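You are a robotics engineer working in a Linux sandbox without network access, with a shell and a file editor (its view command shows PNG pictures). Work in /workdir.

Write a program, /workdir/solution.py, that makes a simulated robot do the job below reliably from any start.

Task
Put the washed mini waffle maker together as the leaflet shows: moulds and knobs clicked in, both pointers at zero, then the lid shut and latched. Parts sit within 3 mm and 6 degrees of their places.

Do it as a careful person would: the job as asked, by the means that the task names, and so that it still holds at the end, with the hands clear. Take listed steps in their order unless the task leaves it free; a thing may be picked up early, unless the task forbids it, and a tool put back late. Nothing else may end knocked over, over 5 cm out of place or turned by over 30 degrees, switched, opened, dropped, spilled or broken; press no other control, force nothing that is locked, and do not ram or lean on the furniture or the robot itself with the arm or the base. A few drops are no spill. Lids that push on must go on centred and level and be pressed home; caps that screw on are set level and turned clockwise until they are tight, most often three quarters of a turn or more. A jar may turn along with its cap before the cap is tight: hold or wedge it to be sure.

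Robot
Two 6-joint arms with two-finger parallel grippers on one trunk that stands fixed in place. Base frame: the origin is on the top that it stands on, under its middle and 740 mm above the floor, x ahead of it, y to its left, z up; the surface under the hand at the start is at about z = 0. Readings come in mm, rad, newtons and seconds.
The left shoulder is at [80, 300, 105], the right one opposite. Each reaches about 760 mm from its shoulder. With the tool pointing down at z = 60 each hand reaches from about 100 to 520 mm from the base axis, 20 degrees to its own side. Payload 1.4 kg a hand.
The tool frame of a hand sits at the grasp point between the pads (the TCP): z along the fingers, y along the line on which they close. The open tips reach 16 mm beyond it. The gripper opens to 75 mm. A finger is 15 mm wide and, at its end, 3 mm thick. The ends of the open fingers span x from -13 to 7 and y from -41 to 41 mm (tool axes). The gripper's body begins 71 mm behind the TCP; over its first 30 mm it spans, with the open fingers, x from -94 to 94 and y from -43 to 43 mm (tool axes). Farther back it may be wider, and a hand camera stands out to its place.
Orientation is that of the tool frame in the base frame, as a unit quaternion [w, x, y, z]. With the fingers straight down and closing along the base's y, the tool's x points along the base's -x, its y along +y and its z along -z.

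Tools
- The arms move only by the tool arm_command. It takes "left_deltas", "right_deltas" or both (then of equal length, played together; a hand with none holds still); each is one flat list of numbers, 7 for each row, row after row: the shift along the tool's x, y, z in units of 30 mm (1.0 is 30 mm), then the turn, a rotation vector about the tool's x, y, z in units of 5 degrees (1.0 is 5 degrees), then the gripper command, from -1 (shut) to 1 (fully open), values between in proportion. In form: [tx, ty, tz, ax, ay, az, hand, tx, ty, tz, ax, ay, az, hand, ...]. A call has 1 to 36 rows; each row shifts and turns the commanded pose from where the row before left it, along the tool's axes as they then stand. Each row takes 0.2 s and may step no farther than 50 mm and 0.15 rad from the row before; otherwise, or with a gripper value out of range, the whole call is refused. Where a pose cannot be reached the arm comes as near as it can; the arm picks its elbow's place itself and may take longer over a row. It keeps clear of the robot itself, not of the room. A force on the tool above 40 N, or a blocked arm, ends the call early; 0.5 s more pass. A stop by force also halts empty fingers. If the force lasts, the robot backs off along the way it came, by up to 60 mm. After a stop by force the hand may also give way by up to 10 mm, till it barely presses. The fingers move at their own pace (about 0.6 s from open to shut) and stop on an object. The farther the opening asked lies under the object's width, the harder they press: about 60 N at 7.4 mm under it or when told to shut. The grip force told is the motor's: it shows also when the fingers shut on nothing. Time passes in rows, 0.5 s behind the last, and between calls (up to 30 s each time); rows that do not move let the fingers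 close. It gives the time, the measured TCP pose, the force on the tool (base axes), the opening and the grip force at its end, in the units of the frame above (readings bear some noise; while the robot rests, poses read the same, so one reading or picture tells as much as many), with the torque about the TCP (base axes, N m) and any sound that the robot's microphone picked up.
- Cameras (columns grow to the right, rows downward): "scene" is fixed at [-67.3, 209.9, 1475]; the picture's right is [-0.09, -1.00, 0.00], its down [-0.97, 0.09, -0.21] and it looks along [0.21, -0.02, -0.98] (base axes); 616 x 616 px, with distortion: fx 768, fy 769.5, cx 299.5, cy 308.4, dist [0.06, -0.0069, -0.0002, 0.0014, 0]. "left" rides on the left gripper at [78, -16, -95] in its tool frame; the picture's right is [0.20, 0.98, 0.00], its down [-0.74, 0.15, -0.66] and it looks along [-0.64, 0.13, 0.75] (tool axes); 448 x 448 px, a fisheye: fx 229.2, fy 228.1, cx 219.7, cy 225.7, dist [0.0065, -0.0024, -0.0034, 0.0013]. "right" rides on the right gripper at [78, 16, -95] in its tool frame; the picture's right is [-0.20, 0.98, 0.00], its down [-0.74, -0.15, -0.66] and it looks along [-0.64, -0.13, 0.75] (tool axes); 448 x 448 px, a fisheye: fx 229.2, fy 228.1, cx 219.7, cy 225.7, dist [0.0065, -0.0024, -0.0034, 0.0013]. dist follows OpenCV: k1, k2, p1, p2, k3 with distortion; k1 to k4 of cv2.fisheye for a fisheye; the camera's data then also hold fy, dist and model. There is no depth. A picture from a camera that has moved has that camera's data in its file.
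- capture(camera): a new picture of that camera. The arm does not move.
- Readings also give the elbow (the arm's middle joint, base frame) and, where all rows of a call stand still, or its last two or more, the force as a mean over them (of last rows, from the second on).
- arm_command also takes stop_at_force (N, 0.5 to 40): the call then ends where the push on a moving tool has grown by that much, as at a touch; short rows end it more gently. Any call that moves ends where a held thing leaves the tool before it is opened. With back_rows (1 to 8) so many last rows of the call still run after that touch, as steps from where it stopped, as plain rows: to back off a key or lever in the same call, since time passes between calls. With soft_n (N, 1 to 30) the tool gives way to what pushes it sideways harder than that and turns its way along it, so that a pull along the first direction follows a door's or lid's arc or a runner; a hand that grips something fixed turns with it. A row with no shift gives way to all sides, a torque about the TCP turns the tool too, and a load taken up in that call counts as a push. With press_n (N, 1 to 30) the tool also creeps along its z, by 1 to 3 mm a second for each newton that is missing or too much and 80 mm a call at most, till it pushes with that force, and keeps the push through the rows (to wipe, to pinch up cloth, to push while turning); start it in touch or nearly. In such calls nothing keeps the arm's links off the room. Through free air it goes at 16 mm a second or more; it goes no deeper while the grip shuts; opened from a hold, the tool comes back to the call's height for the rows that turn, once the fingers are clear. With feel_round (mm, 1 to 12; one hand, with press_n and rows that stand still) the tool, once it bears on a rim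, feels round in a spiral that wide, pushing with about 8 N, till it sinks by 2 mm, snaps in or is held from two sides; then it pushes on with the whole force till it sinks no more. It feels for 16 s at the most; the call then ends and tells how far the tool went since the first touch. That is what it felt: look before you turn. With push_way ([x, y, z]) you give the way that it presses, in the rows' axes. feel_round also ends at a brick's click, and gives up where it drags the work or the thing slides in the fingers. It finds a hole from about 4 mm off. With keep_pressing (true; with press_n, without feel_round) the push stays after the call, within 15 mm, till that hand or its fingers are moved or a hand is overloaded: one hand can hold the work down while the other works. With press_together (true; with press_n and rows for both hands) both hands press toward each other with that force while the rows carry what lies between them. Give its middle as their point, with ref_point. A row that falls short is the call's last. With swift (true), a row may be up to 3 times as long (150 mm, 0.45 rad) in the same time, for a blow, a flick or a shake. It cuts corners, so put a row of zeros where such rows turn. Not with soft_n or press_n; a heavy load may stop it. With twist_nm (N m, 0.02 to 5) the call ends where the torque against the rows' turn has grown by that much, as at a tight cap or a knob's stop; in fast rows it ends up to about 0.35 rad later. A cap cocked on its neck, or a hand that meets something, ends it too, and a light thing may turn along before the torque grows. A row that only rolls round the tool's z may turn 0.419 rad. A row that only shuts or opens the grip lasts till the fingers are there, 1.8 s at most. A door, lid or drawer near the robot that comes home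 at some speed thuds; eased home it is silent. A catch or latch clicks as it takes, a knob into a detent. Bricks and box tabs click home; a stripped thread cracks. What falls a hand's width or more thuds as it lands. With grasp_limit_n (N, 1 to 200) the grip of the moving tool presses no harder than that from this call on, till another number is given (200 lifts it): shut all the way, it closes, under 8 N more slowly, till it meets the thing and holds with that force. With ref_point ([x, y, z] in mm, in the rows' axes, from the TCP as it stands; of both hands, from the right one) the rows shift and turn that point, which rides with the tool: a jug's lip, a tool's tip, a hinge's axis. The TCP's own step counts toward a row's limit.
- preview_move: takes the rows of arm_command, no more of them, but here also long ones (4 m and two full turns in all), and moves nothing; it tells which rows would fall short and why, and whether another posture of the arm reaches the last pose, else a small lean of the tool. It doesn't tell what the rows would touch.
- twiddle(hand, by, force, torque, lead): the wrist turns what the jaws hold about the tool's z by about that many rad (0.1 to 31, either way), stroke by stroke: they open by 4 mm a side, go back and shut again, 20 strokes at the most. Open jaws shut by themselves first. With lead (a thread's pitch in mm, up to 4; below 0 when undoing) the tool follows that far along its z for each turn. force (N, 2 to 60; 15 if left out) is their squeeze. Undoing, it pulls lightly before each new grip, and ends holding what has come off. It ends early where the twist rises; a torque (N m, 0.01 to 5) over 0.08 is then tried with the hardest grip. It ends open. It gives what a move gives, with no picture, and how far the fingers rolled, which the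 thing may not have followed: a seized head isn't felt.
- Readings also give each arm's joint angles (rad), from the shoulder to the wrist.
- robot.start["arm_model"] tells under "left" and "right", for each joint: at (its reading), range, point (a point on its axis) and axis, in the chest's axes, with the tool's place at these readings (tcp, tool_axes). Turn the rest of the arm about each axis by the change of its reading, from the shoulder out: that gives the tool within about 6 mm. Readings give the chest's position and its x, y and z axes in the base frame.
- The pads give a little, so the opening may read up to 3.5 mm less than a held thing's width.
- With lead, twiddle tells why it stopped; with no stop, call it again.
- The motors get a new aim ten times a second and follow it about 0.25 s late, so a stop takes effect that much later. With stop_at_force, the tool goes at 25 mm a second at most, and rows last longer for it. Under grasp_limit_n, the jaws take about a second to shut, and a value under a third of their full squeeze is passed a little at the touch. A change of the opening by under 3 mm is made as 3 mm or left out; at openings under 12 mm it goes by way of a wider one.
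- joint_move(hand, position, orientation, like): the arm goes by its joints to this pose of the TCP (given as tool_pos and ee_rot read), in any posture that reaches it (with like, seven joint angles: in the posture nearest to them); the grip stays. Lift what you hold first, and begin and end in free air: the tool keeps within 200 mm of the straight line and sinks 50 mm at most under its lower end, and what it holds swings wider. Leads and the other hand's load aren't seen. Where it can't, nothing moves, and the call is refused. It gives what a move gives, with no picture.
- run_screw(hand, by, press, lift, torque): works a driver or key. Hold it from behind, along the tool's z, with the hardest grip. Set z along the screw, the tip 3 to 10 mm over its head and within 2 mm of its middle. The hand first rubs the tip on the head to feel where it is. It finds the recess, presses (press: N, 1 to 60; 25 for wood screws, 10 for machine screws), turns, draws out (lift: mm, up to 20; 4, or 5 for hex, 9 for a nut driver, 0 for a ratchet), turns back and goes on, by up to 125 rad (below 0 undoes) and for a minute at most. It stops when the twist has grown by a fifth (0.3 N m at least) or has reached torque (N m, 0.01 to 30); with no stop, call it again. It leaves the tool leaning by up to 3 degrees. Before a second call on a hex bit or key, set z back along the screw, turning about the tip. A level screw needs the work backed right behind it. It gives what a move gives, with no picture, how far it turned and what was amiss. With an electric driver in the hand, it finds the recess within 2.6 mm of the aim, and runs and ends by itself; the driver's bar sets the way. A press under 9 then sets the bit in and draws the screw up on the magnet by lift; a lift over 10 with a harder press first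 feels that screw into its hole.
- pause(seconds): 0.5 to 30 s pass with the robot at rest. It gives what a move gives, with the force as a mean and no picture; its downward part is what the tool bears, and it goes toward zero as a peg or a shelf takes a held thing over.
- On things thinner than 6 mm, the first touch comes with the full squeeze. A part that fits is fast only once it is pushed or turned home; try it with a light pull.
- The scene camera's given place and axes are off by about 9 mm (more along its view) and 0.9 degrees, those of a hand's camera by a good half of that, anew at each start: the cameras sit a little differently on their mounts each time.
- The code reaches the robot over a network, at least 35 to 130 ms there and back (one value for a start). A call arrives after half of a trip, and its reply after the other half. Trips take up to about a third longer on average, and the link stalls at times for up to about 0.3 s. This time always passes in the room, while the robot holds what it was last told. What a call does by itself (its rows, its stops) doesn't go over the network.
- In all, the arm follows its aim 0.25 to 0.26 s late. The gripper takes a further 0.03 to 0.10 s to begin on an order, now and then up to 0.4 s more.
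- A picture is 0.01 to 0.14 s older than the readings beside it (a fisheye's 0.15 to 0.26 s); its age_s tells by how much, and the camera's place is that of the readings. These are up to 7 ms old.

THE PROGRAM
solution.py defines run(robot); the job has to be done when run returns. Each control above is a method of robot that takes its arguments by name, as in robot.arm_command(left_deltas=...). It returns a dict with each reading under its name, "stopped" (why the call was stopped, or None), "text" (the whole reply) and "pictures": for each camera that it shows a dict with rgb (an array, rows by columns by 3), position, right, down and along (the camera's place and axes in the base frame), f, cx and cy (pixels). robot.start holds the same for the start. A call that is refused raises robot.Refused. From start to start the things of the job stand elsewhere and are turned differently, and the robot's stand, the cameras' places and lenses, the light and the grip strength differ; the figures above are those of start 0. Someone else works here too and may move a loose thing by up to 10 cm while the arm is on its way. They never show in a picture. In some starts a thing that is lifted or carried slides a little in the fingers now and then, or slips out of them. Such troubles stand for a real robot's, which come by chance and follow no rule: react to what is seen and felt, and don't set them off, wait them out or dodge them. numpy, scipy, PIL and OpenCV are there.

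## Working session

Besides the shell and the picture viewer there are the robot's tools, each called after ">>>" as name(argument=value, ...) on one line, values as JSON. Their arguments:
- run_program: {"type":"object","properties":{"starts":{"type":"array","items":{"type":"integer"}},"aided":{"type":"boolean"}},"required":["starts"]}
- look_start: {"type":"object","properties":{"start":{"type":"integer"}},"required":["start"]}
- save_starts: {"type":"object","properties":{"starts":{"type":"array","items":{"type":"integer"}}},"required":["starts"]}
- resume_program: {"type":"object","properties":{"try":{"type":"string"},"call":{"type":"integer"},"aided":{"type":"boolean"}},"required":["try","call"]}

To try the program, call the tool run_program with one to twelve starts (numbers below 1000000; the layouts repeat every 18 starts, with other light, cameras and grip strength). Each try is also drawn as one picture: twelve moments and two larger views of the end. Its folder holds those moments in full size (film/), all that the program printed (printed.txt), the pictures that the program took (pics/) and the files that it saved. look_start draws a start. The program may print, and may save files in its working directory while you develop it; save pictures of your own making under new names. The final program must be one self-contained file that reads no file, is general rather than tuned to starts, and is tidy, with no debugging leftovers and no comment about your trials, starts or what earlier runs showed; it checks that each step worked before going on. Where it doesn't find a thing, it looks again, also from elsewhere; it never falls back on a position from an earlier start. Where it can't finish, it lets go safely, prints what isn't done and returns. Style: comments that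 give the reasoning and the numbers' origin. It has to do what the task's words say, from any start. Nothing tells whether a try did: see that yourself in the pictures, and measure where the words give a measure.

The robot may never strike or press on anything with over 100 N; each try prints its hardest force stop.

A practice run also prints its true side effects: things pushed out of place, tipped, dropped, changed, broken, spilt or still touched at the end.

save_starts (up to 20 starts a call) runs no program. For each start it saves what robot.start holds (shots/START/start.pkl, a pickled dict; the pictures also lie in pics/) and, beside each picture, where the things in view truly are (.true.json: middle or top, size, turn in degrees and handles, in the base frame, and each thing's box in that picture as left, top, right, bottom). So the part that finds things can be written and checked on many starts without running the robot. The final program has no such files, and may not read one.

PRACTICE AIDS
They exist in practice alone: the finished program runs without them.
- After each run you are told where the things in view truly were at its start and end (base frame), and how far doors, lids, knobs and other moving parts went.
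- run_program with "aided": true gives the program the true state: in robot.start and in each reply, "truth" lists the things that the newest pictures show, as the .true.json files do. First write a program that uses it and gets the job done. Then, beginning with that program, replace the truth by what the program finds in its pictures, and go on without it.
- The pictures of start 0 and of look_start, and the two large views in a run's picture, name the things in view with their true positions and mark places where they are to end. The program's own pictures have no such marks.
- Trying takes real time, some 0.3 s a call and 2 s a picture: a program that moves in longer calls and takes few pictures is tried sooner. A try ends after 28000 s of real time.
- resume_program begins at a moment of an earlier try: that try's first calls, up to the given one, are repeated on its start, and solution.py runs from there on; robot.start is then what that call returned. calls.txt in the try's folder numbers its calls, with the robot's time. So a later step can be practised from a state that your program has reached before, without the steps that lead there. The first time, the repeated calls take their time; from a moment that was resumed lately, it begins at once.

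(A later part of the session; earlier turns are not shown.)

```bash
cd /workdir; cat src/70_plan.py
```

```text
# --------------------------------------------------------------------------- planning

SEAT_Z = 37.0               # a seated part's underside
TIP = shift(2, 0, 16)       # the middle of the fingertips' ends, in the tool's axes
# The leaflet's steps 2 to 6. Far seats come first, so that parts don't hide them from the camera.
SEATS = ([(MOULD, shift(35 * x, 35 * y, SEAT_Z)) for x, y in CORNERS] +
         [(MOULD, LID_SEATS @ shift(35 * x, 35 * y, SEAT_Z)) for x, y in CORNERS] +
         [(TROUGH, shift(84 * x, 0, SEAT_Z)) for x in (1, -1)] +
         [(CUP, shift(84 * x, 57.8 * y, SEAT_Z)) for y in (-1, 1) for x in (-y, y)] +
         [(HEAT, shift(-130, 46.6, SEAT_Z + 1)), (TIMER, shift(-130, -46.6, SEAT_Z + 1))])
PITCHES = (5, 10, 0, 15, -5, 20, -10, 24, -15, 28, -20)
HOVER = 15.0                # height of the last look before a descent
ROOMY = 5.0                 # more clearance than this is worth nothing


def grasp(heading, pitch):
    """The tool's pose in a part's frame. The fingertips stay 6 mm over the underside, since
    the seats' rims come up to 4."""
    tips = 6 + 5 * abs(np.sin(np.radians(pitch)))
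    return tool_down((0, 0, tips), heading, pitch) @ inv(TIP)


def posture_cost(arm, pose, opening, solids):
    """How cramped it is to settle over a pose and go down to it; inf if that can't be done."""
    q = arm.joints(pose, 0.1)
    least = -1 if q is None else clearance(arm, q, opening, solids)
    if least <= 0:
        return np.inf
    back = arm.above(q, HOVER) + BACK_OFF + APPROACH * DEAD_BAND
    least, near = min(least, clearance(arm, back, opening, solids) + 3), clearance(arm, q, opening, arm.guard)
    # The guard's shape is only known to about 20 mm, so the robot is asked in case of doubt.
    if least <= 0 or near < -25 or near < 15 and not arm.allows([back, q], opening):
        return np.inf
    return 4 * max(ROOMY - least, 0) + max(ROOMY - near, 0) + 3 * abs(q[5]) + 40 * max(0.2 - arm.kin.room(q), 0)


class Plan:
    """A way to take a part to its seat: the grasp, and the part's poses at both ends. A part that
    looks the same after a turn may be turned so at either end."""

    def __init__(self, cost=np.inf, grip=None, width=0.0, turn=0.0, goal=None):
        self.cost, self.grip, self.width, self.turn, self.goal = cost, grip, width, turn, goal


def grasps(kind):
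    """The ways to hold a part: cost, grasp, and the part's width between the pads."""
    # A mould takes a hard push, under which a slanting hand would slide off forward.
    for pitch in (pitch for pitch in PITCHES if kind is not MOULD or pitch <= 20):
        for heading in {180: (0, 90), 360: range(0, 360, 10)}.get(kind.period, (0,)):
            # The camera looks down by 49 degrees less the pitch; a flat view measures badly.
            yield abs(pitch - 5) * 0.4 + max(pitch - 20, 0), grasp(heading, pitch), 2 * kind.half[int(heading != 90)]


def best_turn(arm, kind, pose, grip, opening, solids):
    """The least posture cost among the turns that leave a part looking the same, and that turn."""
    return min((posture_cost(arm, pose @ spin(z=turn) @ grip, opening, solids), turn)
               for turn in range(0, 360, kind.period or 15))


def plan_move(arm, room, part, seat, instead_of=None):
    kind, solids, best = part.kind, room.solids(without=instead_of), Plan()
    for cost, grip, width in () if room.overhangs(part) else grasps(kind):
        if cost < best.cost:
            take, turn = best_turn(arm, kind, part.pose, grip, min(width + 12, 75), solids)
            if cost + take < best.cost:
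                put, goal = best_turn(arm, kind, room.maker @ seat, grip, width + 8, solids)
                if cost + take + put < best.cost:
                    best = Plan(cost + take + put, grip, width, turn, seat @ spin(z=goal))
    return best


def cramped(arm, room, kind, seat):
    """Whether the wall leaves no grasp that sets a part into this seat with a good view of it."""
    solids = np.vstack([TABLE, room.standing()])
    return not any(best_turn(arm, kind, room.maker @ seat, grip, width + 8, solids)[0] < np.inf
                   for cost, grip, width in grasps(kind) if cost < 7)


def polar(arm, place):
    """Distance and direction of a place from the arm's foot."""
    x, y = place[:2] - arm.foot
    return np.hypot(x, y), np.degrees(np.arctan2(y, x))


def viewpoints(arm, room, place, count):
    """Up to so many joint angles from which the camera sees a place well, past the open fingers,
    each from another side; best first."""
    solids, (radius, azimuth) = np.vstack([room.solids(), arm.guard]), polar(arm, place)
    aim = carry(flat(*arm.foot, azimuth), (max(radius, 165), 0, 0))     # the hand can't come nearer to its foot
    blockers, rolls = room.standing(), []
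    for short, swing, pitch in itertools.product((0, 50, 100, 160), (0, -35, 35, -70, 70, -100, 100), (5, 20, -15)):
        pose = flat(*aim[:2], azimuth + swing, place[2]) @ tool_down((-short - 10, 0, 70 + short / 3), 0, pitch)
        q = arm.joints(pose)
        if (q is not None and all(abs(q[5] - roll) > 0.8 for roll in rolls) and
                min(clearance(arm, at, 75, solids) for at in (q, q + BACK_OFF)) > 8 and
                not hidden(blockers, carry(pose, arm.mount[:3, 3]), place[None] + [0, 0, 20])[0]):
            yield q
            rolls.append(q[5])
            if len(rolls) == count:
                return


def drag_holds(part, azimuth):
    """Ways to get hold of a part for sliding it: cost, the tool's pose and the opening. Since the
    part needn't fit a seat, the hand may lean far more than for a grasp."""
    kind = part.kind
    if kind is MOULD:       # the shut fingertips go into its hollow
        for (x, y), lean, roll in itertools.product([(0, 0)] + CORNERS, range(-36, 55, 6), (0, 45, -45, 90, -90)):
            spot = carry(part.pose, (10 * x, 10 * y, 10))
            yield abs(lean) + 15 * abs(x), tool_down(spot, azimuth, lean) @ spin(z=roll) @ inv(TIP), 0
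        return
    # A trough may be pinched near an end and askew: it turns parallel as the 24 mm wide pads shut.
    spots = ([(0, heading, 0) for heading in range(0, 360, 15)] if kind.round else
             itertools.product((0, 22, -22), (90, 270), range(-40, 41, 8)))
    for (y, heading, askew), pitch, tilt in itertools.product(spots, range(-36, 43, 6), (0, 10, -10)):
        opening = 2 * kind.half[0] / np.cos(np.radians(askew)) + 24 * abs(np.tan(np.radians(askew))) + 12
        higher = max(opening / 2 * abs(np.sin(np.radians(tilt))) - 3, 0)      # for the lower finger's sake
        yield (abs(pitch) + abs(askew) / 2 + 2 * abs(tilt) + abs(y) / 3,
               part.pose @ shift(0, y, higher) @ spin(z=heading + askew) @ spin(x=tilt) @ grasp(0, pitch), opening)


def plan_drag(arm, room, part, good):
    """The shortest way to slide a part to where good(part) holds: the tool's pose at the start,
    the opening and the shift; or None."""
    others, things = room.solids(without=part), room.things(without=part)
    radius, azimuth = polar(arm, part.pose[:3, 3])
    rim = part.outline() + [0, 0, part.kind.height / 2]
    now = min(distances(things, rim).min(), 4) - 0.5
    holds = []
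    for cost, pose, opening in sorted(drag_holds(part, azimuth), key=lambda hold: hold[0]):
        cost += posture_cost(arm, pose, opening, others)
        holds += [(cost, pose, opening)] * int(cost < np.inf)
        if len(holds) == 25:
            break
    holds.sort(key=lambda hold: hold[0])
    for length, swing in itertools.product(range(40, 241, 25), sorted(range(-165, 181, 15), key=abs)):
        heading = np.radians(azimuth + swing + 180 * (radius > 300))
        way = length * np.array([np.cos(heading), np.sin(heading), 0])
        shares = np.linspace(0, 1, length // 15 + 1)[1:]
        there = Part(part.kind, shift(*way) @ part.pose)
        if (not 160 < polar(arm, there.pose[:3, 3])[0] < 500 or there.pose[1, 3] < room.rightmost - 10 or
                distances(things, rim + way).min() < 12 or
                min(distances(things, rim + way * share).min() for share in shares) < now):
            continue
        for _, pose, opening in holds:
            if all(posture_cost(arm, shift(*way * share) @ pose, opening, others) < np.inf for share in shares):
                if good(there):
                    return pose, opening, way
                break
    return None


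def handle_grasp(angle, pitch, skew=0.0):
    """The tool's pose in the maker's frame when it pinches the sides of the lid's handle, which
    swivels between the pads as the lid rises by angle."""
    return hinged(angle) @ shift(0, -285, 26) @ spin(z=-skew) @ tool_down((0, 0, 0), 90, pitch + angle) @ shift(1, 0, -6)


def plan_lid(arm, room):
    """Angle, pitch and skew of handle_grasp along the lid's way, as far as the hand has room.
    High up the wrist can't point straight down, so the pads have to stand askew on the handle;
    the pitches are chosen, by dynamic programming, to keep that skew small."""
    ways = {4: (0.0, [])}
    for angle in np.r_[0:169:6, 172, 175, 177, 179, 180]:
        solids, longer = np.array(room.fixed + room.maker_solids(angle)[:-2]), {}
        for pitch in range(-28, 45, 2 if angle > 160 else 4):
            options = [(cost + (pitch - before) ** 2, way) for before, (cost, way) in ways.items() if abs(pitch - before) <= 8]
            for skew in range(0, 27, 2) if options else ():
                q = arm.joints(room.maker @ handle_grasp(angle, pitch, skew), 0.04)
                if q is not None:
                    if clearance(arm, q, 42, solids) > (-5 if angle > 160 else 2):
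                        longer[pitch] = (min(options)[0] + skew ** 2, min(options)[1] + [(angle, pitch, skew)])
                    break
        if not longer:
            break
        ways = longer
    way = np.array(min(ways.values())[1], float).reshape(-1, 3)
    if not len(way):
        raise Trouble("the fingers have no room at the lid's handle")
    way[1:, 2] = gaussian_filter1d(maximum_filter1d(way[:, 2], 3), 1.0)[1:]
    return way


def flap_grasp(angle, heading, pitch):
    """The tool's pose in the maker's frame when its tips pinch the sides of the latch's flap."""
    return tool_down(carry(LATCH @ spin(y=angle), (-25, 0, 2)), heading, pitch) @ shift(-2, 0, -10)


def flap_push(angle, heading, tilt):
    """The tool's pose when the side of the shut fingers, 10 mm above their ends, lies against the
    flap's outer corner."""
    turn = spin(y=-tilt) @ tool_down((0, 0, 0), heading) @ shift(-2, 0, -6)
    section = carry(turn, [(x, y, 6) for x in (-13, 7) for y in (-4.5, 4.5)])
    return shift(*carry(LATCH @ spin(y=angle), (-30.5, 0, -1.5)) - [section[:, 0].max(), 0, 0]) @ turn


def first_clear(arm, room, pose_of, angles, choices, opening):
    """The first of the choices with which the arm has room at all these angles of the flap."""
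    solids = np.array([TABLE, *arm.guard] + room.fixed + room.maker_solids()[:-1] +
                      [part.solid(room.maker) for part in room.seated[-2:]])
    for choice in choices:
        path = [arm.joints(room.maker @ pose_of(angle, *choice)) for angle in angles]
        if all(q is not None and clearance(arm, q, opening, solids) > -1.5 for q in path):
            return choice
    raise Trouble("the hand has no room at the latch")
```

```bash
cd /workdir; cat src/80_job.py
```

```text
# --------------------------------------------------------------------------- the job

CRUISE = 105.0              # the tool's height on the way: a held part clears the maker by 25 mm
FIRM = 200                  # the pads hold by friction of 0.4, so a push of 25 N needs the full grip
GENTLE = 20
LID_GRIP = 25
WALL_ROOM = 158.0           # from the maker's middle: what the hand needs to ease the lid home
MOST_PULL = 38.0            # the maker may not end 50 mm from where it stood
# Places to look from, high over whatever lies on the table: distance and direction from the arm's
# foot, swing of the heading, pitch, height, opening. The openings differ for calibrate_mount.
SURVEY = [(210, 20, 0, -15, 135, 50), (175, -10, 80, 0, 125, 75), (210, -35, 0, -15, 135, 75), (230, -60, 0, 0, 135, 25),
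          (250, -78, 0, 0, 135, 75), (410, -68, 0, 0, 135, 50), (470, -45, 45, 0, 150, 0),
          (490, -32, -20, 0, 160, 0), (380, -42, 0, 0, 135, 75), (260, 4, -4, 3, 130, 75)]
# Places to look at the maker from, in its frame: place, heading, pitch.
MAKER_VIEWS = [((0, -40, 130), 0, 12), ((-170, -50, 120), 15, 0), ((-60, -75, 120), -65, 0),
               ((-30, -190, 110), 55, 0), ((10, -130, 170), 10, 25)]


def note(*words):
    pass


class Job:
    def __init__(self, robot):
        self.arm = Arm(robot, "left")
        self.room = Room(self.arm.foot)
        self.held = None            # the part in the fingers, in the tool's frame
        self.gripped = None         # its pose there when the fingers shut on it
        self.source = None          # the joint angles at which it was taken
        self.flap, self.latched = 0.0, False
        self.pulled = 0.0           # how far the maker has been drawn from the wall

    # ---- getting about

    def go(self, q, tolerance=np.inf):
        """Travel to q at a safe height. Where the direct way is tight, the wrist does its turning
        at a hub in front of the foot."""
        arm, solids = self.arm, np.vstack([self.room.solids(), self.arm.guard])
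        height = CRUISE + 35 * bool(self.room.lid)      # the shut lid stands 101 mm high
        up, down = arm.column(arm.q, height), arm.column(q + BACK_OFF, height)
        hub = arm.joints(tool_down((*(arm.foot + [280, -60]), CRUISE + 20), -12, 10))
        hubs = [np.r_[hub[:4], end[4:]] for end in (up[-1], down[-1])]
        best = (-np.inf, None)
        for stations in ([], hubs[:1], hubs[1:], hubs, [hub]):
            path = arm.across([up[-1], *stations, down[-1]], height)
            free = [clearance(arm, at, max(arm.opening, arm.width), solids, self.held) for at in [up[-1]] + path]
            best = max(best, (min(free), path), key=lambda option: option[0])
            if min(free) >= min(10, free[0] - 0.5, free[-1] - 0.5):
                best = (min(free), path)
                break
        arm.settle(q, tolerance, up[1:] + best[1] + down[-2::-1])

    def reach(self, pose, margin=0.03):
        q = self.arm.joints(pose, margin)
        if q is None:
            raise Trouble("the arm does not reach (%.0f, %.0f, %.0f)" % tuple(pose[:3, 3]))
        return q

    def let_go(self, opening):
        """Take the load off the fingers, so that they don't jump, then open them."""
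        self.arm.move([(self.arm.q_aim + self.arm.q) / 2, self.arm.q])
        self.arm.grip(opening)

    def look_from(self, place, heading, pitch):
        """A view from a pose, with more pitch if it takes that to reach; None if there's no room."""
        solids = np.vstack([self.room.solids(), self.arm.guard])
        for extra in range(0, 30, 3):
            q = self.arm.joints(tool_down(place, heading, pitch + extra))
            if q is not None and clearance(self.arm, q, 75, solids, self.held) > 8:
                self.go(q)
                return self.arm.look()
        return None

    def survey(self):
        views = []
        for radius, azimuth, swing, pitch, z, opening in SURVEY:
            self.arm.opening = opening if self.held is None else self.arm.opening
            place = carry(flat(*self.arm.foot, azimuth), (radius, 0, z))
            views.append(self.look_from(place, azimuth + swing, pitch))
        return [view for view in views + [self.look_into_gap()] if view]

    def maker_views(self):
        """Views of the maker from several sides."""
        for place, heading, pitch in MAKER_VIEWS:
            view = self.look_from(carry(self.room.maker, place), yaw_of(self.room.maker) + heading, pitch)
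            if view:
                yield view

    def look_into_gap(self):
        if self.room.gap is not None:
            self.arm.opening = 75
            return self.look_from((*(self.room.gap - [15, 0]), 125), -15, 12)

    # ---- getting to know the place

    def explore(self):
        arm, room = self.arm, self.room
        arm.sync()
        views = self.survey()
        calibrate_mount(arm, views)
        room.maker = self.find_maker(views[-1])
        for _ in range(3):      # a maker that is moved meanwhile spoils the round
            near, sightings = [], []
            for view in self.maker_views():
                fit = Fit(lambda pose: [maker_sight(view, pose)], room.maker, (20, 20, 20, 5, 5, 5), (10, 6, 4, 3, 2, 2))
                if fit.share < 0.7:
                    fit = search_maker(view)
                if fit.share > 0.6:
                    near.append(view)
                    sightings.append((view.q, inv(fit.pose) @ view.camera))
                    room.maker, error = calibrate_arm(arm, sightings)
            note("calibrated", len(sightings), error)
            if len(sightings) > 2 and error < 2:
                break
        else:
            raise Trouble("the views of the maker do not agree")
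        room.add_wall(*find_wall(views + near, room.maker)[1:])
        room.add_leaflets(*find_leaflets(views + near, room.maker, room.wall))
        note("maker", room.maker[:2, 3], yaw_of(room.maker), "wall", room.wall)
        for view in filter(None, views + near + [self.look_into_gap()]):
            self.take_stock(view)
        note(*[(part.kind.name[:4], *part.pose[:2, 3].round(), round(part.weight, 1)) for part in room.loose])

    def find_maker(self, view):
        """Search for the maker in this view, and else from other places over the bench."""
        for x, y in ((330, 340), (380, 250), (280, 380), (300, 200)):
            fit = view and search_maker(view, self.room.seated, self.held)
            if fit and fit.share > 0.55 and fit.count > 60:
                return flat(*fit.pose[:2, 3], yaw_of(fit.pose))
            view = self.look_from((x, y, 130), 0, 3)
        raise Trouble("the waffle maker is not to be seen")

    def sight_maker(self, view):
        """The maker's pose as this view has it, or None if it isn't where it was. What is left of
        the arm's errors is the same for the maker and the fingers, so it drops out."""
        room = self.room
        fit = Fit(lambda pose: [maker_sight(view, pose, room.seated, self.held)], room.maker, (6, 6, 3, 1, 1, 1.5),
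                  (10, 6, 4, 3, 2, 2))
        note("  maker", fit.share, fit.count, to_six(inv(room.maker) @ fit.pose) * [1, 1, 1, 57, 57, 57], fit.error[:3])
        if fit.share < 0.5 or fit.count < 30:
            return None
        room.maker = flat(*fit.pose[:2, 3], yaw_of(fit.pose))
        return fit.pose

    def strays(self, view, kind):
        """What look like parts of this kind that lie unseated on the maker: on the rims, or on other
        parts. The maker has many edges, so these finds have no weight yet."""
        room, found = self.room, []
        known = [room.maker @ part.pose for part in room.seated if part.kind is kind]
        for z in (FLOOR + 2, FLOOR + 14):
            for part in find_parts(view, np.array(room.fixed + room.maker_solids()), z):
                x, y, _ = carry(inv(room.maker), part.pose[:3, 3])
                if (part.kind is kind and part.weight > 0.8 and -160 < x < 110 and -270 < y < 85 and
                        all(gap(part.pose, pose) > 12 for pose in known)):
                    found.append(Part(kind, part.pose))
        return found

    def take_stock(self, view, fresh=False, stray=None):
        """Add what a view shows to the list of loose parts. A fresh view outweighs older ones.
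        Parts of the stray kind are looked for on the maker, too."""
        room = self.room
        blockers = room.standing()
        found = find_parts(view, blockers)
        for part in self.strays(view, stray) if stray else ():
            if all(gap(part.pose, other.pose) > 20 or not other.on_maker for other in room.loose):
                room.loose.append(part)
        for part in room.loose if fresh else ():     # what should show and doesn't, has gone
            rim = part.outline() + [0, 0, part.kind.height]
            if (not part.on_maker and all(gap(part.pose, other.pose) > 25 for other in found) and view.shows(view.camera, rim).all() and
                    gap(part.pose, view.camera) < 170 and not hidden(blockers, view.camera[:3, 3], rim).any()):
                part.weight = min(part.weight / 3, 1.0)
        for part in found:
            if part.weight > SURE:
                room.rightmost = min(room.rightmost, part.pose[1, 3])
            rivals = [other for other in room.loose if distances(other.solid()[None], part.pose[None, :3, 3])[0] < 10
                      or distances(part.solid()[None], other.pose[None, :3, 3])[0] < 10]
            for other in rivals:
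                if other.kind is part.kind:
                    if other.weight > 2 * part.weight and not (fresh and part.weight > 0.8):
                        part.pose = other.pose
                    part.weight += other.weight
            if all(other.kind is part.kind or other.weight < part.weight or fresh and part.weight > 0.8
                   for other in rivals):
                room.loose = [other for other in room.loose if other not in rivals] + [part]
        return [part for part in found if part in room.loose]

    def inspect(self, part):
        """Look at a part from close by, from more than one side if need be. If it isn't there, it
        is struck off. One on the maker has to show in the same place from two sides."""
        room, sighted = self.room, []
        self.arm.opening = 75
        for q in viewpoints(self.arm, room, part.pose[:3, 3], 3):
            self.go(q)
            view = self.arm.look()
            found = self.strays(view, part.kind) if part.on_maker else self.take_stock(view, fresh=True)
            found = [seen for seen in found if seen.kind is part.kind and gap(seen.pose, part.pose) < 30]
            for seen in found:
                if not part.on_maker:
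                    return seen
                if any(np.linalg.norm((seen.pose - other.pose)[:3, 3]) < 5 for other in sighted):
                    part.pose, part.weight = seen.pose, 1.0
                    return part
            sighted += found
            if part.weight < SURE and not sighted:      # a faint find is worth only one look
                break
        room.loose = [other for other in room.loose if other is not part]
        return None

    # ---- one part

    def choose(self, kind, seat):
        """A loose part of this kind that has just been seen, and a plan for it."""
        arm, room = self.arm, self.room
        searches, tried = 0, []
        for _ in range(20):
            # Those on the maker or by its handle come first, then those that lie handy; faint finds are last.
            handle = room.maker @ shift(y=-295)
            parts = sorted((part for part in room.loose if part.kind is kind and
                            all(gap(part.pose, pose) > 20 for pose in tried)),
                           key=lambda part: (not part.on_maker, part.weight < SURE, gap(part.pose, handle) > 70,
                                             abs(polar(arm, part.pose[:3, 3])[0] - 330)))
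            if not parts:
                if searches == 1:
                    break
                searches += 1
                for view in self.survey():
                    self.take_stock(view, fresh=True)
                for view in self.maker_views():
                    self.take_stock(view, fresh=True, stray=kind)
                continue
            part = next((part for part in parts if part.on_maker or
                         part.weight > SURE and plan_move(arm, room, part, seat, part).grip is not None), parts[0])
            part = self.inspect(part)
            if part is None:
                continue
            plan = plan_move(arm, room, part, seat, part)
            if plan.grip is not None:
                return part, plan
            drag = not part.on_maker and plan_drag(
                arm, room, part, lambda there: plan_move(arm, room, there, seat, part).grip is not None)
            if drag:
                self.drag(part, *drag)
            else:
                tried.append(part.pose)
        return None, None

    def refit(self, part):
        """Measure a part again from where the hand hovers; returns how far it was off."""
        room, view = self.room, self.arm.look()
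        fit = fit_part(view, part.kind, part.pose, np.array(room.maker_solids()), (12, 8, 5, 3, 2, 2))
        note("  refit", fit.share, fit.count, to_six(inv(part.pose) @ fit.pose) * [1, 1, 1, 57, 57, 57])
        if fit.share < 0.5 or fit.count < 7:
            raise Trouble("the %s is not seen under the hand" % part.kind.name)
        off, part.pose = gap(part.pose, fit.pose), flat(*fit.pose[:2, 3], yaw_of(fit.pose), fit.pose[2, 3])
        return off

    def come_down(self, part, offset, opening):
        """Bring the tool down to a pose in a part's frame, guided by the camera."""
        arm = self.arm
        arm.opening = opening
        self.go(arm.above(self.reach(part.pose @ offset), 22), 2)
        for _ in range(3):
            off = self.refit(part)
            q = self.reach(part.pose @ offset)
            arm.settle(arm.above(q, 22), 1)
            if off < 5:
                break
        if arm.descend(q)["stopped"]:
            raise Trouble("the fingers met something over the %s" % part.kind.name)
        return q

    def drag(self, part, pose, opening, way):
        arm = self.arm
        note("drag", part.kind.name, part.pose[:2, 3], way, opening, np.degrees(to_six(inv(part.pose @ tool_down((0, 0, 0))) @ pose)[3:]))
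        self.come_down(part, inv(part.pose) @ pose, opening)
        if opening:
            arm.grip(0, 6, grasp_limit_n=GENTLE)
            note("  gripped", arm.width)
            if arm.width < part.kind.half[0]:
                raise Trouble("the fingers missed the %s" % part.kind.name)
        start, length = carry(arm.pose, TIP[:3, 3]), np.linalg.norm(way)
        for _ in range(8):
            left = length - (carry(arm.pose, TIP[:3, 3]) - start) @ way / length
            note("  left", left, carry(arm.pose, TIP[:3, 3])[2] - part.pose[2, 3], arm.force)
            if left < 5 or arm.press(3, way * min(left, 60) / length, int(min(left, 60) / 6) + 2)["stopped"]:
                break
        part.pose = shift(*(carry(arm.pose, TIP[:3, 3]) - start)[:2]) @ part.pose
        if opening:
            self.let_go(opening)
        arm.rise(25)

    def pick(self, part, plan):
        arm, kind = self.arm, part.kind
        self.source = self.come_down(part, spin(z=plan.turn) @ plan.grip, min(plan.width + 12, 75))
        off = to_six(inv(arm.pose) @ part.pose @ spin(z=plan.turn) @ plan.grip)
        arm.grip(0, 6, grasp_limit_n=FIRM if kind.clicks else GENTLE)
        note("  gripped", arm.width, off * [1, 1, 1, 57, 57, 57])
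        if abs(arm.width + 1 - plan.width) > 3.5:
            raise Trouble("the fingers closed to %.1f mm on the %s" % (arm.width, kind.name))
        # The pads centre the part and square it; only what is off in their own plane remains.
        self.gripped = from_six(off * [1, 0, 1, 0, 1, 0]) @ inv(plan.grip)
        self.held = Part(kind, self.gripped)
        self.room.loose.remove(part)

    def sight_held(self, view):
        """Measure how the part sits in the fingers: it may slide and tip in the plane of the pads."""
        held, mount, pads = self.held, self.arm.mount, shift(z=12)
        inner = inv(pads) @ self.gripped

        # Only a mould shows enough edges to tell its distance from the camera; of the others it is
        # taken that they slide downward if at all.
        spread = (4, 1, 4, 1, 5, 1) if held.kind is MOULD else (0.7, 0.7, 2.5, 1, 1.5, 2)

        def fit_from(start, rim):
            def sights(pose):
                return [(view, mount, moved(inner, part_sight(view, mount, held.kind, pose @ inner, rim=rim)[2]))]
            return Fit(sights, pads, spread, (6, 4, 3, 2, 2), start)

        fits = [fit_from(start, rim) for start in (pads, held.pose @ inv(inner)) for rim in held.kind.rims]
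        if max(fit.share for fit in fits) < 0.55:
            fits += [fit_from(shift(x * spread[0], 0, z) @ pads, rim)
                     for x in (-1, 0, 1) for z in (-4, 0, 4, 8) for rim in held.kind.rims]
        fit = max(fits, key=lambda fit: fit.count)
        off = to_six(inv(pads) @ fit.pose)
        note("  held", fit.share, fit.count, len(fits), off * [1, 1, 1, 57, 57, 57])
        if fit.share < (0.42 if held.kind is MOULD else 0.3) or abs(np.degrees(off[4])) > 6:
            raise Trouble("the %s has shifted in the fingers" % held.kind.name)
        held.pose = fit.pose @ inner

    def line_up(self, goal):
        """Bring the held part HOVER over its seat; returns the joint angles that seat it and the
        maker's pose."""
        arm, room = self.arm, self.room
        self.go(arm.above(self.reach(room.maker @ goal @ inv(self.held.pose)), 35), 3)
        for _ in range(6):
            view = arm.look()
            self.sight_held(view)
            maker = self.sight_maker(view)
            if maker is None:
                room.maker = self.find_maker(view)
                self.go(arm.above(self.reach(room.maker @ goal @ inv(self.held.pose)), 35), 3)
                continue
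            q = self.reach(maker @ goal @ inv(self.held.pose))
            miss = to_six(inv(arm.model(arm.above(q, HOVER))) @ arm.pose)
            miss = max(np.linalg.norm(miss[:3]), 40 * np.linalg.norm(miss[3:]))     # 40 mm: a part's corner
            if miss > 0.7:
                arm.settle(arm.above(q, HOVER), 0.6 if miss < 10 else 1.5)
            if miss < 4:
                return q, maker
        raise Trouble("the %s does not come to rest over its seat" % self.held.kind.name)

    def put(self, plan):
        arm, kind = self.arm, self.held.kind
        # A part that stays on the rim is tried a little nearer and farther: the camera judges that worst.
        for nudge in (0, -1.2, 1.2):
            q, maker = self.line_up(plan.goal @ shift(*nudge * plan.grip[:2, 0]))
            snaps = arm.snaps
            arm.descend(q)

            def offset():
                return to_six(inv(maker @ plan.goal) @ arm.pose @ self.held.pose) * [1, 1, 1, 57, 57, 57]
            note("  down", offset())
            for force in (12, 20, 25, 30) if kind.clicks else (6,):
                if arm.snaps == snaps:
                    arm.press(force)
                    note("  press", force, offset(), arm.snaps - snaps)
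            if arm.snaps > snaps if kind.clicks else offset()[2] < 2:
                break
            arm.rise(HOVER)
        else:
            raise Trouble("the %s does not go into its seat" % kind.name)
        if kind.clicks:
            arm.press(3)        # or the fingers would shoot down as they open
        arm.grip(plan.width + 8)
        self.held = None
        arm.rise(25)

    def sits(self, view, parts):
        """Those of the parts that a view shows in their seats. The fit keeps the seat's height, so a part
        that rides on the rim seems shifted; the limits are well inside the task's 3 mm and 6 degrees."""
        maker, good = self.locate(view), []
        for part in parts:
            others = [other.solid(maker) for other in self.room.seated if other is not part]
            fit = fit_part(view, part.kind, maker @ part.pose, np.reshape(others, (-1, 16)), sink=0.3)
            off = inv(maker @ part.pose) @ fit.pose
            note("  sits", part.kind.name, fit.share, fit.count, off[:2, 3], yaw_of(off))
            if fit.share > 0.5 and fit.count > 7 and gap(off, np.eye(4)) < 2 and abs(yaw_of(off)) < 4.5:
                good.append(part)
        return good

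    def second_look(self, part):
        """Whether a part is seen in its seat from one of two other places."""
        self.arm.opening = 75
        for q in viewpoints(self.arm, self.room, (self.room.maker @ part.pose)[:3, 3], 2):
            self.go(q)
            if self.sits(self.arm.look(), [part]):
                return True
        return False

    def put_back(self):
        """Set the held part down where it was taken from."""
        arm, pose = self.arm, self.arm.model(self.source) @ self.gripped
        self.go(arm.above(self.source, 25), 2)
        arm.descend(arm.above(self.source, 6))
        arm.press(3)
        arm.grip(min(arm.width + 12, 75))
        self.room.loose.append(Part(self.held.kind, pose, 1.0))
        self.held = None
        arm.rise(25)

    def recover(self):
        """After a trouble, get the hand free and empty. If a part has slipped out, look for it."""
        arm, lost = self.arm, None
        if self.held is not None:
            arm.grip(0)
            if arm.width < self.held.kind.half[0]:
                lost, self.held = Part(self.held.kind, arm.pose @ self.held.pose), None
        if self.held is None:
            arm.grip(min(arm.width + 10, 75))
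        if arm.pose[2, 3] < CRUISE - 15:
            arm.rise(25)
        else:
            arm.sync()
        if self.held is not None:
            self.put_back()
        if lost is not None:
            note("LOST at", lost.pose[:3, 3], carry(inv(self.room.maker), lost.pose[:3, 3]))
            arm.opening = 75
            for q in viewpoints(arm, self.room, np.r_[lost.pose[:2, 3], FLOOR], 2):
                self.go(q)
                self.take_stock(arm.look(), fresh=True, stray=lost.kind)

    def install(self, kind, seat):
        """Fill one seat, with further tries after a trouble."""
        troubled = False
        for _ in range(6):
            try:
                if troubled:
                    self.recover()
                troubled = False
                if cramped(self.arm, self.room, kind, seat):
                    self.make_room()
                part, plan = self.choose(kind, seat)
                if part is None:
                    break
                note(kind.name, seat[:2, 3], "from", part.pose[:2, 3], "cost", plan.cost, "pitch", np.degrees(np.arccos(-plan.grip[2, 2])))
                self.pick(part, plan)
                self.put(plan)
                part = Part(kind, plan.goal)
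                if self.sits(self.arm.look(), [part]) or self.second_look(part) or kind.clicks:
                    self.room.seated.append(part)
                    return
                self.take_stock(self.arm.look(), fresh=True, stray=kind)
                raise Trouble("the %s is not seen in its seat" % kind.name)
            except Trouble as trouble:
                print("Trying again:", trouble)
                note("TROUBLE", trouble)
                troubled = True
        raise Trouble("a %s could not be put into its seat" % kind.name)

    def empty_seats(self):
        return [(kind, seat) for kind, seat in SEATS if all(gap(seat, part.pose) > 5 for part in self.room.seated)]

    def review(self):
        """Look once more at the parts that merely stand in their seats, and strike off those that have left them."""
        self.arm.opening = 75
        doubtful = [part for part in self.room.seated if not part.kind.clicks]
        for view in self.maker_views():
            good = self.sits(view, doubtful)
            doubtful = [part for part in doubtful if part not in good]
            if not doubtful:
                return
        for part in doubtful:
            if not self.second_look(part):
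                self.room.seated.remove(part)

    def assemble(self):
        for _ in range(3):
            for kind, seat in self.empty_seats():
                self.install(kind, seat)
            self.review()
            if not self.empty_seats():
                return
        raise Trouble("not all parts stay in their seats")
```

```bash
cd /workdir; cat src/85_lid.py src/60_room.py; cat dev/t43.py dev/t49.py dev/body.py dev/build.py
```

```text
    # ---- the lid and the latch

    def pinch(self, grip, width, play, force):
        """Take hold of the maker with the tool at this pose in its frame."""
        arm, room = self.arm, self.room
        arm.opening = width + play
        self.go(arm.above(self.reach(room.maker @ grip), 35), 3)
        for _ in range(3):
            before = room.maker
            q = self.reach(self.locate(arm.look()) @ grip)
            if gap(before @ grip, room.maker @ grip) < 10:
                break
            self.go(arm.above(q, 35), 3)
        arm.settle(arm.above(q, 25), 1)
        if arm.descend(q)["stopped"]:
            raise Trouble("the fingers met something at the maker")
        arm.grip(0, 6, grasp_limit_n=force)
        note("pinch", arm.width, to_six(inv(room.maker @ grip) @ arm.pose) * [1, 1, 1, 57, 57, 57])
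        if not -4 < arm.width - width < 9:      # pads that stand askew read wider
            raise Trouble("the fingers closed to %.1f mm on the maker, not to %d" % (arm.width, width))

    def locate(self, view):
        """The maker's pose from a close view; if it isn't where it was, it is searched for."""
        room = self.room
        maker = self.sight_knobs(view) if room.lid else self.sight_maker(view)
        if maker is None and room.lid:
            raise Trouble("the knobs of the shut maker are not where they were")
        if maker is None:
            maker = room.maker = self.find_maker(view)
        return maker

    def sight_knobs(self, view):
        """The maker's pose from its two knobs, which the shut lid doesn't hide, or None."""
        room = self.room
        knobs = [part for part in room.seated if part.kind.period == 360]
        span = gap(knobs[0].pose, knobs[1].pose)

        def sights(pose):
            marks = np.vstack([moved(knob.pose, part_sight(view, view.camera, knob.kind, pose @ knob.pose)[2])
                               for knob in knobs])
            return [(view, view.camera, marks)]

        spots = [pose[:3, 3] for kind, pose, _ in candidates(view, knobs[0].pose[2, 3]) if kind is TIMER]
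        guesses = [flat(*(a + b)[:2] / 2, np.degrees(np.arctan2(b[0] - a[0], a[1] - b[1]))) @ shift(-knobs[0].pose[0, 3])
                   for a, b in itertools.permutations(spots, 2) if a[1] > b[1] and abs(np.linalg.norm(a - b) - span) < 6]
        fit = max((Fit(sights, guess, (6, 6, 1.5, 0.3, 0.3, 4), (6, 4, 3, 2, 2)) for guess in guesses + [room.maker]),
                  key=lambda fit: fit.count)
        note("  knobs", fit.share, fit.count, len(guesses), to_six(inv(room.maker) @ fit.pose) * [1, 1, 1, 57, 57, 57])
        if fit.share < 0.5 or fit.count < 35:
            return None
        room.maker = flat(*fit.pose[:2, 3], yaw_of(fit.pose))
        return fit.pose

    def make_room(self):
        """Draw the maker from the wall by its handle, and square it to the wall, till the hand has room."""
        arm, room = self.arm, self.room
        for _ in range(2):
            if min(WALL_ROOM - (room.wall - room.maker[1, 3]), MOST_PULL - self.pulled) < 5:
                return
            self.pinch(handle_grasp(*plan_lid(arm, room)[0]), 42, 18, 2 * LID_GRIP)
            start, before = arm.pose, room.maker
            # The wrist gives way by some 6 mm before the maker follows.
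            length = min(WALL_ROOM - (room.wall - before[1, 3]), MOST_PULL - self.pulled) + 6
            goals = [shift(y=-length) @ before @ spin(z=-max(yaw_of(before), 0)) @ handle_grasp(0, 4, skew)
                     for skew in range(0, 27, 2)]
            goal = next((goal for goal in goals if arm.joints(goal, 0.04) is not None), goals[-1])
            for trail in arm.follow(arm.line(start, goal, 6.0), 5, 45):
                note("  pull", trail, arm.pose[:3, 3] - start[:3, 3], arm.force)
                # The maker trails its handle like a cart, so the way across turns it.
                x, y = carry(inv(before), [start[:3, 3], arm.pose[:3, 3]]).T[:2]
                room.maker = before @ flat(0, y[1] - y[0], np.degrees((x[0] - x[1]) / y[0]))
            self.let_go(60)
            arm.rise(35)
            self.locate(arm.look())
            self.pulled += before[1, 3] - room.maker[1, 3]

    def swing_lid(self):
        arm, room = self.arm, self.room
        way = plan_lid(arm, room)
        if way[-1, 0] < 150:
            raise Trouble("the hand has no room to shut the lid")
        self.pinch(handle_grasp(*way[0]), 42, 18, LID_GRIP)
        note("lid to", way[-1], way[:, 1].min(), way[:, 1].max(), way[:, 2].max())
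        # Pads that stand askew twist the handle, so they squeeze less there.
        for trail in arm.follow([self.reach(room.maker @ handle_grasp(*step), -0.03) for step in way[1:]], 10,
                                force=np.interp(way[1:, 2], (0, 5), (LID_GRIP, 10))):
            x, y, z = carry(inv(room.maker @ HINGE) @ arm.pose, (-1, 0, 6))
            note("  lid", trail, "a", (np.degrees(np.arctan2(z, -y)) + 97.4) % 360 - 90, "r", np.hypot(y, z) - 194.9, "x", x, arm.force, arm.width)
            room.lid = 180.0 * (y > 0)      # where it falls if it gets away
            if arm.width < 30:
                raise Trouble("the handle slipped from the fingers")
        if way[-1, 0] > 174:
            arm.press(3)
        self.let_go(60)
        arm.rise(35)

    def look_at_front(self):
        """Find the maker by its knobs, and see whether the lid hides the base's seats."""
        arm, room = self.arm, self.room
        arm.opening = 75
        for place, heading in (((-140, 10, 130), 80), ((-150, -20, 150), 45), ((-180, -30, 170), 20)):
            view = self.look_from(carry(room.maker, place), yaw_of(room.maker) + heading, 10)
            if view and self.sight_knobs(view) is not None:
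                room.lid = 180.0 if self.sight_maker(view) is None else 0.0
                return
        raise Trouble("the maker's knobs are not to be seen")

    def lift_flap(self):
        """Raise the latch's flap by its sides, till the fingers would meet the lid."""
        arm, room = self.arm, self.room
        # Near its own foot the arm has no room for the camera behind the fingers, unless it turns aside.
        choice = first_clear(arm, room, flap_grasp, (0, 55), itertools.product((0, -8, -16, -24, -30), (25, 32, 18)), 42)
        note("flap", choice)
        self.pinch(flap_grasp(self.flap, *choice), 30, 12, 30)
        angles = np.arange(56, self.flap, -8)[::-1]
        for trail in arm.follow([self.reach(room.maker @ flap_grasp(angle, *choice)) for angle in angles], 4, 55):
            x, y, z = carry(inv(room.maker @ LATCH) @ arm.pose, (2, 0, 10))
            note("  flap", trail, "a", np.degrees(np.arctan2(z, -x)) - 4.6, "r", np.hypot(x, z) - 25.1, "y", y, arm.force, arm.width)
            if arm.width < 24:
                raise Trouble("the latch's flap slipped from the fingers")
            self.flap = max(np.degrees(np.arctan2(z, -x)) - 5, 0)
        self.let_go(44)
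        arm.rise(30)

    def push_flap(self):
        """Push the flap upright with the side of the shut fingers. Its catch resists over the last
        8 degrees, so the fingers aim beyond upright and the push grows till it clicks."""
        arm, room = self.arm, self.room
        choice = first_clear(arm, room, flap_push, (40, 90), itertools.product((90, -90, -70, 70, -50, 50), (14, 22)), 0)
        first = shift(-7) @ flap_push(40, *choice)
        arm.opening = 0
        self.go(arm.above(self.reach(room.maker @ first), 35), 3)
        q = self.reach(self.locate(arm.look()) @ first)
        arm.settle(arm.above(q, 25), 1.5)
        arm.descend(q)
        poses = [flap_push(angle, *choice) for angle in range(40, 90, 8)] + [shift(8) @ flap_push(90, *choice)] * 9
        clicks = arm.clicks
        for trail in arm.follow([self.reach(room.maker @ pose) for pose in poses], 3, 95):
            note("  push", trail, carry(inv(room.maker) @ arm.pose @ inv(flap_push(90, *choice)), (-118, 0, 77)), np.degrees(np.arcsin((inv(room.maker) @ arm.pose)[0, 2])), arm.force)
            if self.latched or np.linalg.norm(arm.force) > 33:      # the robot stops at 40 N
                break
            self.latched = arm.clicks > clicks                      # one more push takes it right home
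        self.latched = arm.clicks > clicks
        self.flap = 80.0 if self.latched or np.linalg.norm(arm.force) > 10 else 0.0     # else it wasn't in the way
        self.let_go(0)
        arm.slide(room.maker[:3, 0] * -20, 3)
        arm.rise(30)
        if not self.latched:
            raise Trouble("the latch did not click")

    def close(self):
        """Shut the lid and latch it; each round begins with what the last look has shown."""
        room, troubled = self.room, False
        for _ in range(7):
            try:
                if troubled:
                    self.recover()
                    self.look_at_front()
                troubled = False
                if not room.lid:
                    self.make_room()
                    self.swing_lid()
                    self.look_at_front()
                elif self.flap < 35:
                    self.lift_flap()
                else:
                    self.push_flap()
                    return
            except Trouble as trouble:
                print("Trying again:", trouble)
                note("TROUBLE", trouble)
                troubled = True
        raise Trouble("the lid could not be shut and latched")

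    # ---- the end

    def withdraw(self):
        """Let go of anything held, and take the hand away from the maker."""
        self.recover()
        self.arm.opening = 75
        self.go(self.reach(tool_down((*(self.arm.foot + [250, -130]), 150), -25, 15)))

    def undone(self):
        missing = [kind.name for kind, _ in self.empty_seats()]
        return (["%s (%d) not seated" % (name, missing.count(name)) for name in dict.fromkeys(missing)] +
                ["lid not shut"] * (not self.room.lid) + ["lid not latched"] * (not self.latched))


def run(robot):
    job = Job(robot)
    for steps in ((job.explore, job.assemble, job.close), (job.withdraw,)):
        try:
            for step in steps:
                step()
        except Trouble as trouble:
            print("Stopped:", trouble)
    print("Not done: " + ", ".join(job.undone()) if job.undone() else "Done: all parts seated, lid shut and latched.")
# --------------------------------------------------------------------------- the room
# The hand as points with a radius, in the tool's axes. The radii hold a margin that grows with the
# distance from the fingertips, which is all that the camera guides.

# Sections of a finger: z, x of its sloping front edge (the back edge is at 7), thickness, margin.
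FINGER = np.array([(x, y, z, margin) for z, front, thick, margin in (
    (16, -3, 3, 0), (11, -8, 3.7, 0), (6, -13, 4.5, 0), (-3, -21, 6, 1), (-12, -30, 8, 2), (-24, -41, 14, 3),
    (-35, -51, 19, 4), (-47, -85, 28, 5), (-64, -85, 28, 5)) for x in np.linspace(front, 7, 3) for y in (0, thick)])
PALM = np.array([(x, y, z, 6) for x in (-94, -60, -26, 8) for y in (-43, 0, 43) for z in (-62, -82)] +
                [(-44, 0, z, 36) for z in (-100, -130, -160)] +         # the roll joint's housing
                [(85, -16, -95, 23), (50, -16, -95, 18)])               # the camera and its stalk
TABLE = solid(np.eye(4), (-900, 900), (-900, 900), (-99, 0))


def hinged(angle):
    """How the lid has moved, in the maker's frame, when it is raised by this angle (180 is shut)."""
    return HINGE @ spin(x=-angle) @ inv(HINGE)


def arm_points(arm, q, opening):
    """Points (x, y, z, radius) of the hand and of the wrist, whose motor stands out 90 mm."""
    pose, axes, points = arm.kin.chain(q + arm.offsets)
    finger = FINGER + [0, opening / 2, 0, 0]
    hand = np.vstack([finger, finger * [1, -1, 1, 1], PALM])
    middle = points[5] + axes[5] * ((points[4] - points[5]) @ axes[5])
    ring = [middle + 90 * axes[4] + 32 * (np.cos(a) * axes[3] + np.sin(a) * np.cross(axes[4], axes[3]))
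            for a in np.arange(8) * np.pi / 4]
    places = np.vstack([carry(pose, hand[:, :3]), ring, points[3], (points[2] + points[3]) / 2])
    return np.column_stack([carry(arm.base, places), np.r_[hand[:, 3], [6] * 8, 48, 40]])


class Room:
    """What is known of the surroundings, to keep the arm clear of them."""

    def __init__(self, foot):
        self.maker, self.lid = None, 0.0
        self.loose, self.seated = [], []        # in the base frame and in the maker's
        self.rightmost = np.inf                 # right of all parts lie other people's things
        self.gap = None                         # the middle of the gap between the leaflets
        self.wall = None                        # y of the side wall
        # The robot's mast, and the plate and the housing of the arm's own foot.
        self.fixed = [solid(np.eye(4), (-50, 50), (-50, 50), (0, 400), 50),
                      solid(shift(*foot), (-35, 35), (-100, 100), (0, 5)),
                      solid(shift(*foot), (-40, 40), (-40, 40), (0, 110), 40)]

    def add_wall(self, y, slope):
        self.wall = y
        self.fixed.append(solid(flat(self.maker[0, 3], y, np.degrees(slope)), (-900, 900), (-2, 300), (0, 900)))

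    def add_leaflets(self, x, left_end, right_start):
        """Two leaflets on deep stands, in one plane with a gap between."""
        self.gap = np.array([x, (left_end + right_start) / 2])
        for ys in ((left_end - 4, 900), (-900, right_start + 4)):
            self.fixed.append(solid(shift(x) @ spin(y=LEAN), (-5, 250), ys, (-140, 305)))

    def maker_solids(self, lid=None):
        pose, turned = self.maker, self.maker @ hinged(self.lid if lid is None else lid)
        return [solid(pose, (-151, 104), (-77, 77), (0, 38), 10),           # the base
                solid(pose, (-90, 98), (-105, -78), (20, 56)),              # the hinge
                solid(turned, (-102, 102), (-260.5, -105), (2, 36), 10),
                solid(turned, (-112, -100), (-198, -169), (29, 35)),        # the lid's tab
                solid(turned, (-21, 21), (-294, -258), (20, 33)),           # its handle
                solid(pose, (-147, -113), (-15, 15), (38, 54))]             # the latch

    def overhangs(self, part):
        """Whether the open lid's tab or handle would catch a part as it is lifted off the table."""
        return not part.on_maker and distances(np.array(self.maker_solids()[3:5]), part.outline() + [0, 0, 30]).min() < 6

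    def standing(self):
        """All but the loose parts."""
        if self.maker is None:
            return np.array(self.fixed)
        seated = [part.solid(self.maker @ hinged(self.lid if part.pose[1, 3] < HINGE[1, 3] else 0))
                  for part in self.seated]
        return np.array(self.fixed + self.maker_solids() + seated)

    def things(self, without=None):
        loose = [part.solid() for part in self.loose if part is not without and part.weight > SURE]
        return np.vstack([self.standing(), *loose])

    def solids(self, without=None):
        return np.vstack([TABLE, self.things(without)])


def clearance(arm, q, opening, solids, held=None):
    """Least distance of the arm, and of the part in its fingers, from the solids, less the margins."""
    points = arm_points(arm, q, opening)
    if held is not None:
        outline = carry(arm.model(q), held.outline())
        points = np.vstack([points, np.column_stack([outline, np.zeros(len(outline))])])
    return (distances(solids, points[:, :3]) - points[:, 3]).min()


from lay import *
from body import body
import multiprocessing as mp
CALLS=[0]
def _al(s,st,op): CALLS[0]+=1; return all(body(s,q)>0 for q in st)
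Arm.allows=_al
def setup(n):
    M,P=layout(n); st=pickle.load(open(f'/workdir/shots/{n}/start.pkl','rb')); arm=Arm(Fake(st),'left')
    room=Room(arm.foot); room.maker=M; room.add_wall(M[1,3]+135,0); room.add_leaflets(M[0,3]+150,100,-120); room.loose=P; room.rightmost=min(p.pose[1,3] for p in P)
    return arm,room
def work(n):
    arm,room=setup(n); out='%d: '%n; P=list(room.loose)
    for p in P:
        r=polar(arm,p.pose[:3,3])[0]
        if r>170 and not room.overhangs(p): continue
        seat=[s for k,s in SEATS if k is p.kind][-1 if p.kind is not CUP else 0]
        order=[MOULD,TROUGH,CUP,HEAT,TIMER]; t=time.time(); CALLS[0]=0
        room.loose=[o for o in P if order.index(o.kind)>=order.index(p.kind)]
        pl=plan_move(arm,room,p,seat,p)
        if pl.grip is not None: out+='%s r%.0f cost %.0f (%d); '%(p.kind.name[:4],r,pl.cost,CALLS[0]); continue
        d=plan_drag(arm,room,p,lambda t: plan_move(arm,room,t,seat,p).grip is not None)
        out+='%s r%.0f %s (%d %.0fs); '%(p.kind.name[:4],r,'NONE' if d is None else 'DRAG lean %.0f op %.0f way %s'%(np.degrees(np.arccos(-d[0][2,2])),d[1],d[2][:2].round()),CALLS[0],time.time()-t)
    return out
if __name__=='__main__':
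    for o in mp.Pool(2).map(work,range(18)): print(o)
from t43 import *
from body import body
def work(n):
    arm,room=setup(n); out=''
    room.loose=[o for o in room.loose if o.kind is not MOULD]; room.barred=room.barred[:1]
    for p in room.loose:
        r,az=polar(arm,p.pose[:3,3])
        if p.kind is not TROUGH or r>101: continue
        S=room.solids(without=p)
        for tilt in (0,8,16):
         R=[]
         for y in (0,20,-20):
          for side in (90,270):
            for mis in range(-40,41,10):
              op=22/np.cos(np.radians(mis))+24*abs(np.tan(np.radians(mis)))+12
              for pitch in range(-36,19,6):
               for s in {tilt,-tilt}:
                pose=p.pose@shift(y=y)@spin(z=side+mis)@shift(z=op/2*np.sin(np.radians(tilt))+4)@spin(x=s)@shift(z=-6)@grasp(0,pitch)
                q=arm.joints(pose,.1)
                if q is None or clearance(arm,q,op,S)<0: continue
                up=arm.above(q,15)
                R.append((body(arm,q),body(arm,up),body(arm,up+BACK_OFF+APPROACH*DEAD_BAND),y,side,mis,pitch,s))
         R=np.array(R); m=np.minimum.accumulate(R[:,:3],1)
         out+='%d %s r%.0f rel%.0f n=%s best %s\n'%(n,p.kind.name[:4],r,wrap(yaw_of(p.pose)+90-az,180),(m>0).sum(0),R[m[:,2].argmax()].round())
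    return out
if __name__=='__main__':
    for o in mp.Pool(2).map(work,range(18)): print(o,end='')
"""offline stand-in for preview_move"""
from u import *
_S=np.array([[74,-16,-92,55],[-77,29,-79,73],[-65,-24,-77,72],[-13,40,-63,58],[-10,-43,-72,54],[-3,-21,-16,60],[-3,21,-16,60.]])
def body(arm,q):
    P=spin(z=np.degrees(q[0]))@shift(*-arm.foot)@arm.kin.forward(q); X=carry(P,_S[:,:3])
    return (np.sqrt((X[:,0]-34)**2+X[:,1]**2+(X[:,2]-np.clip(X[:,2],52,122))**2)-_S[:,3]).min()
import glob,sys
s=''.join(open(f).read() for f in sorted(glob.glob('/workdir/src/*.py'))).rstrip()+'\n'
open('/workdir/core.py','w').write(s)
if len(sys.argv)>1: open('/workdir/solution.py','w').write(s)
```

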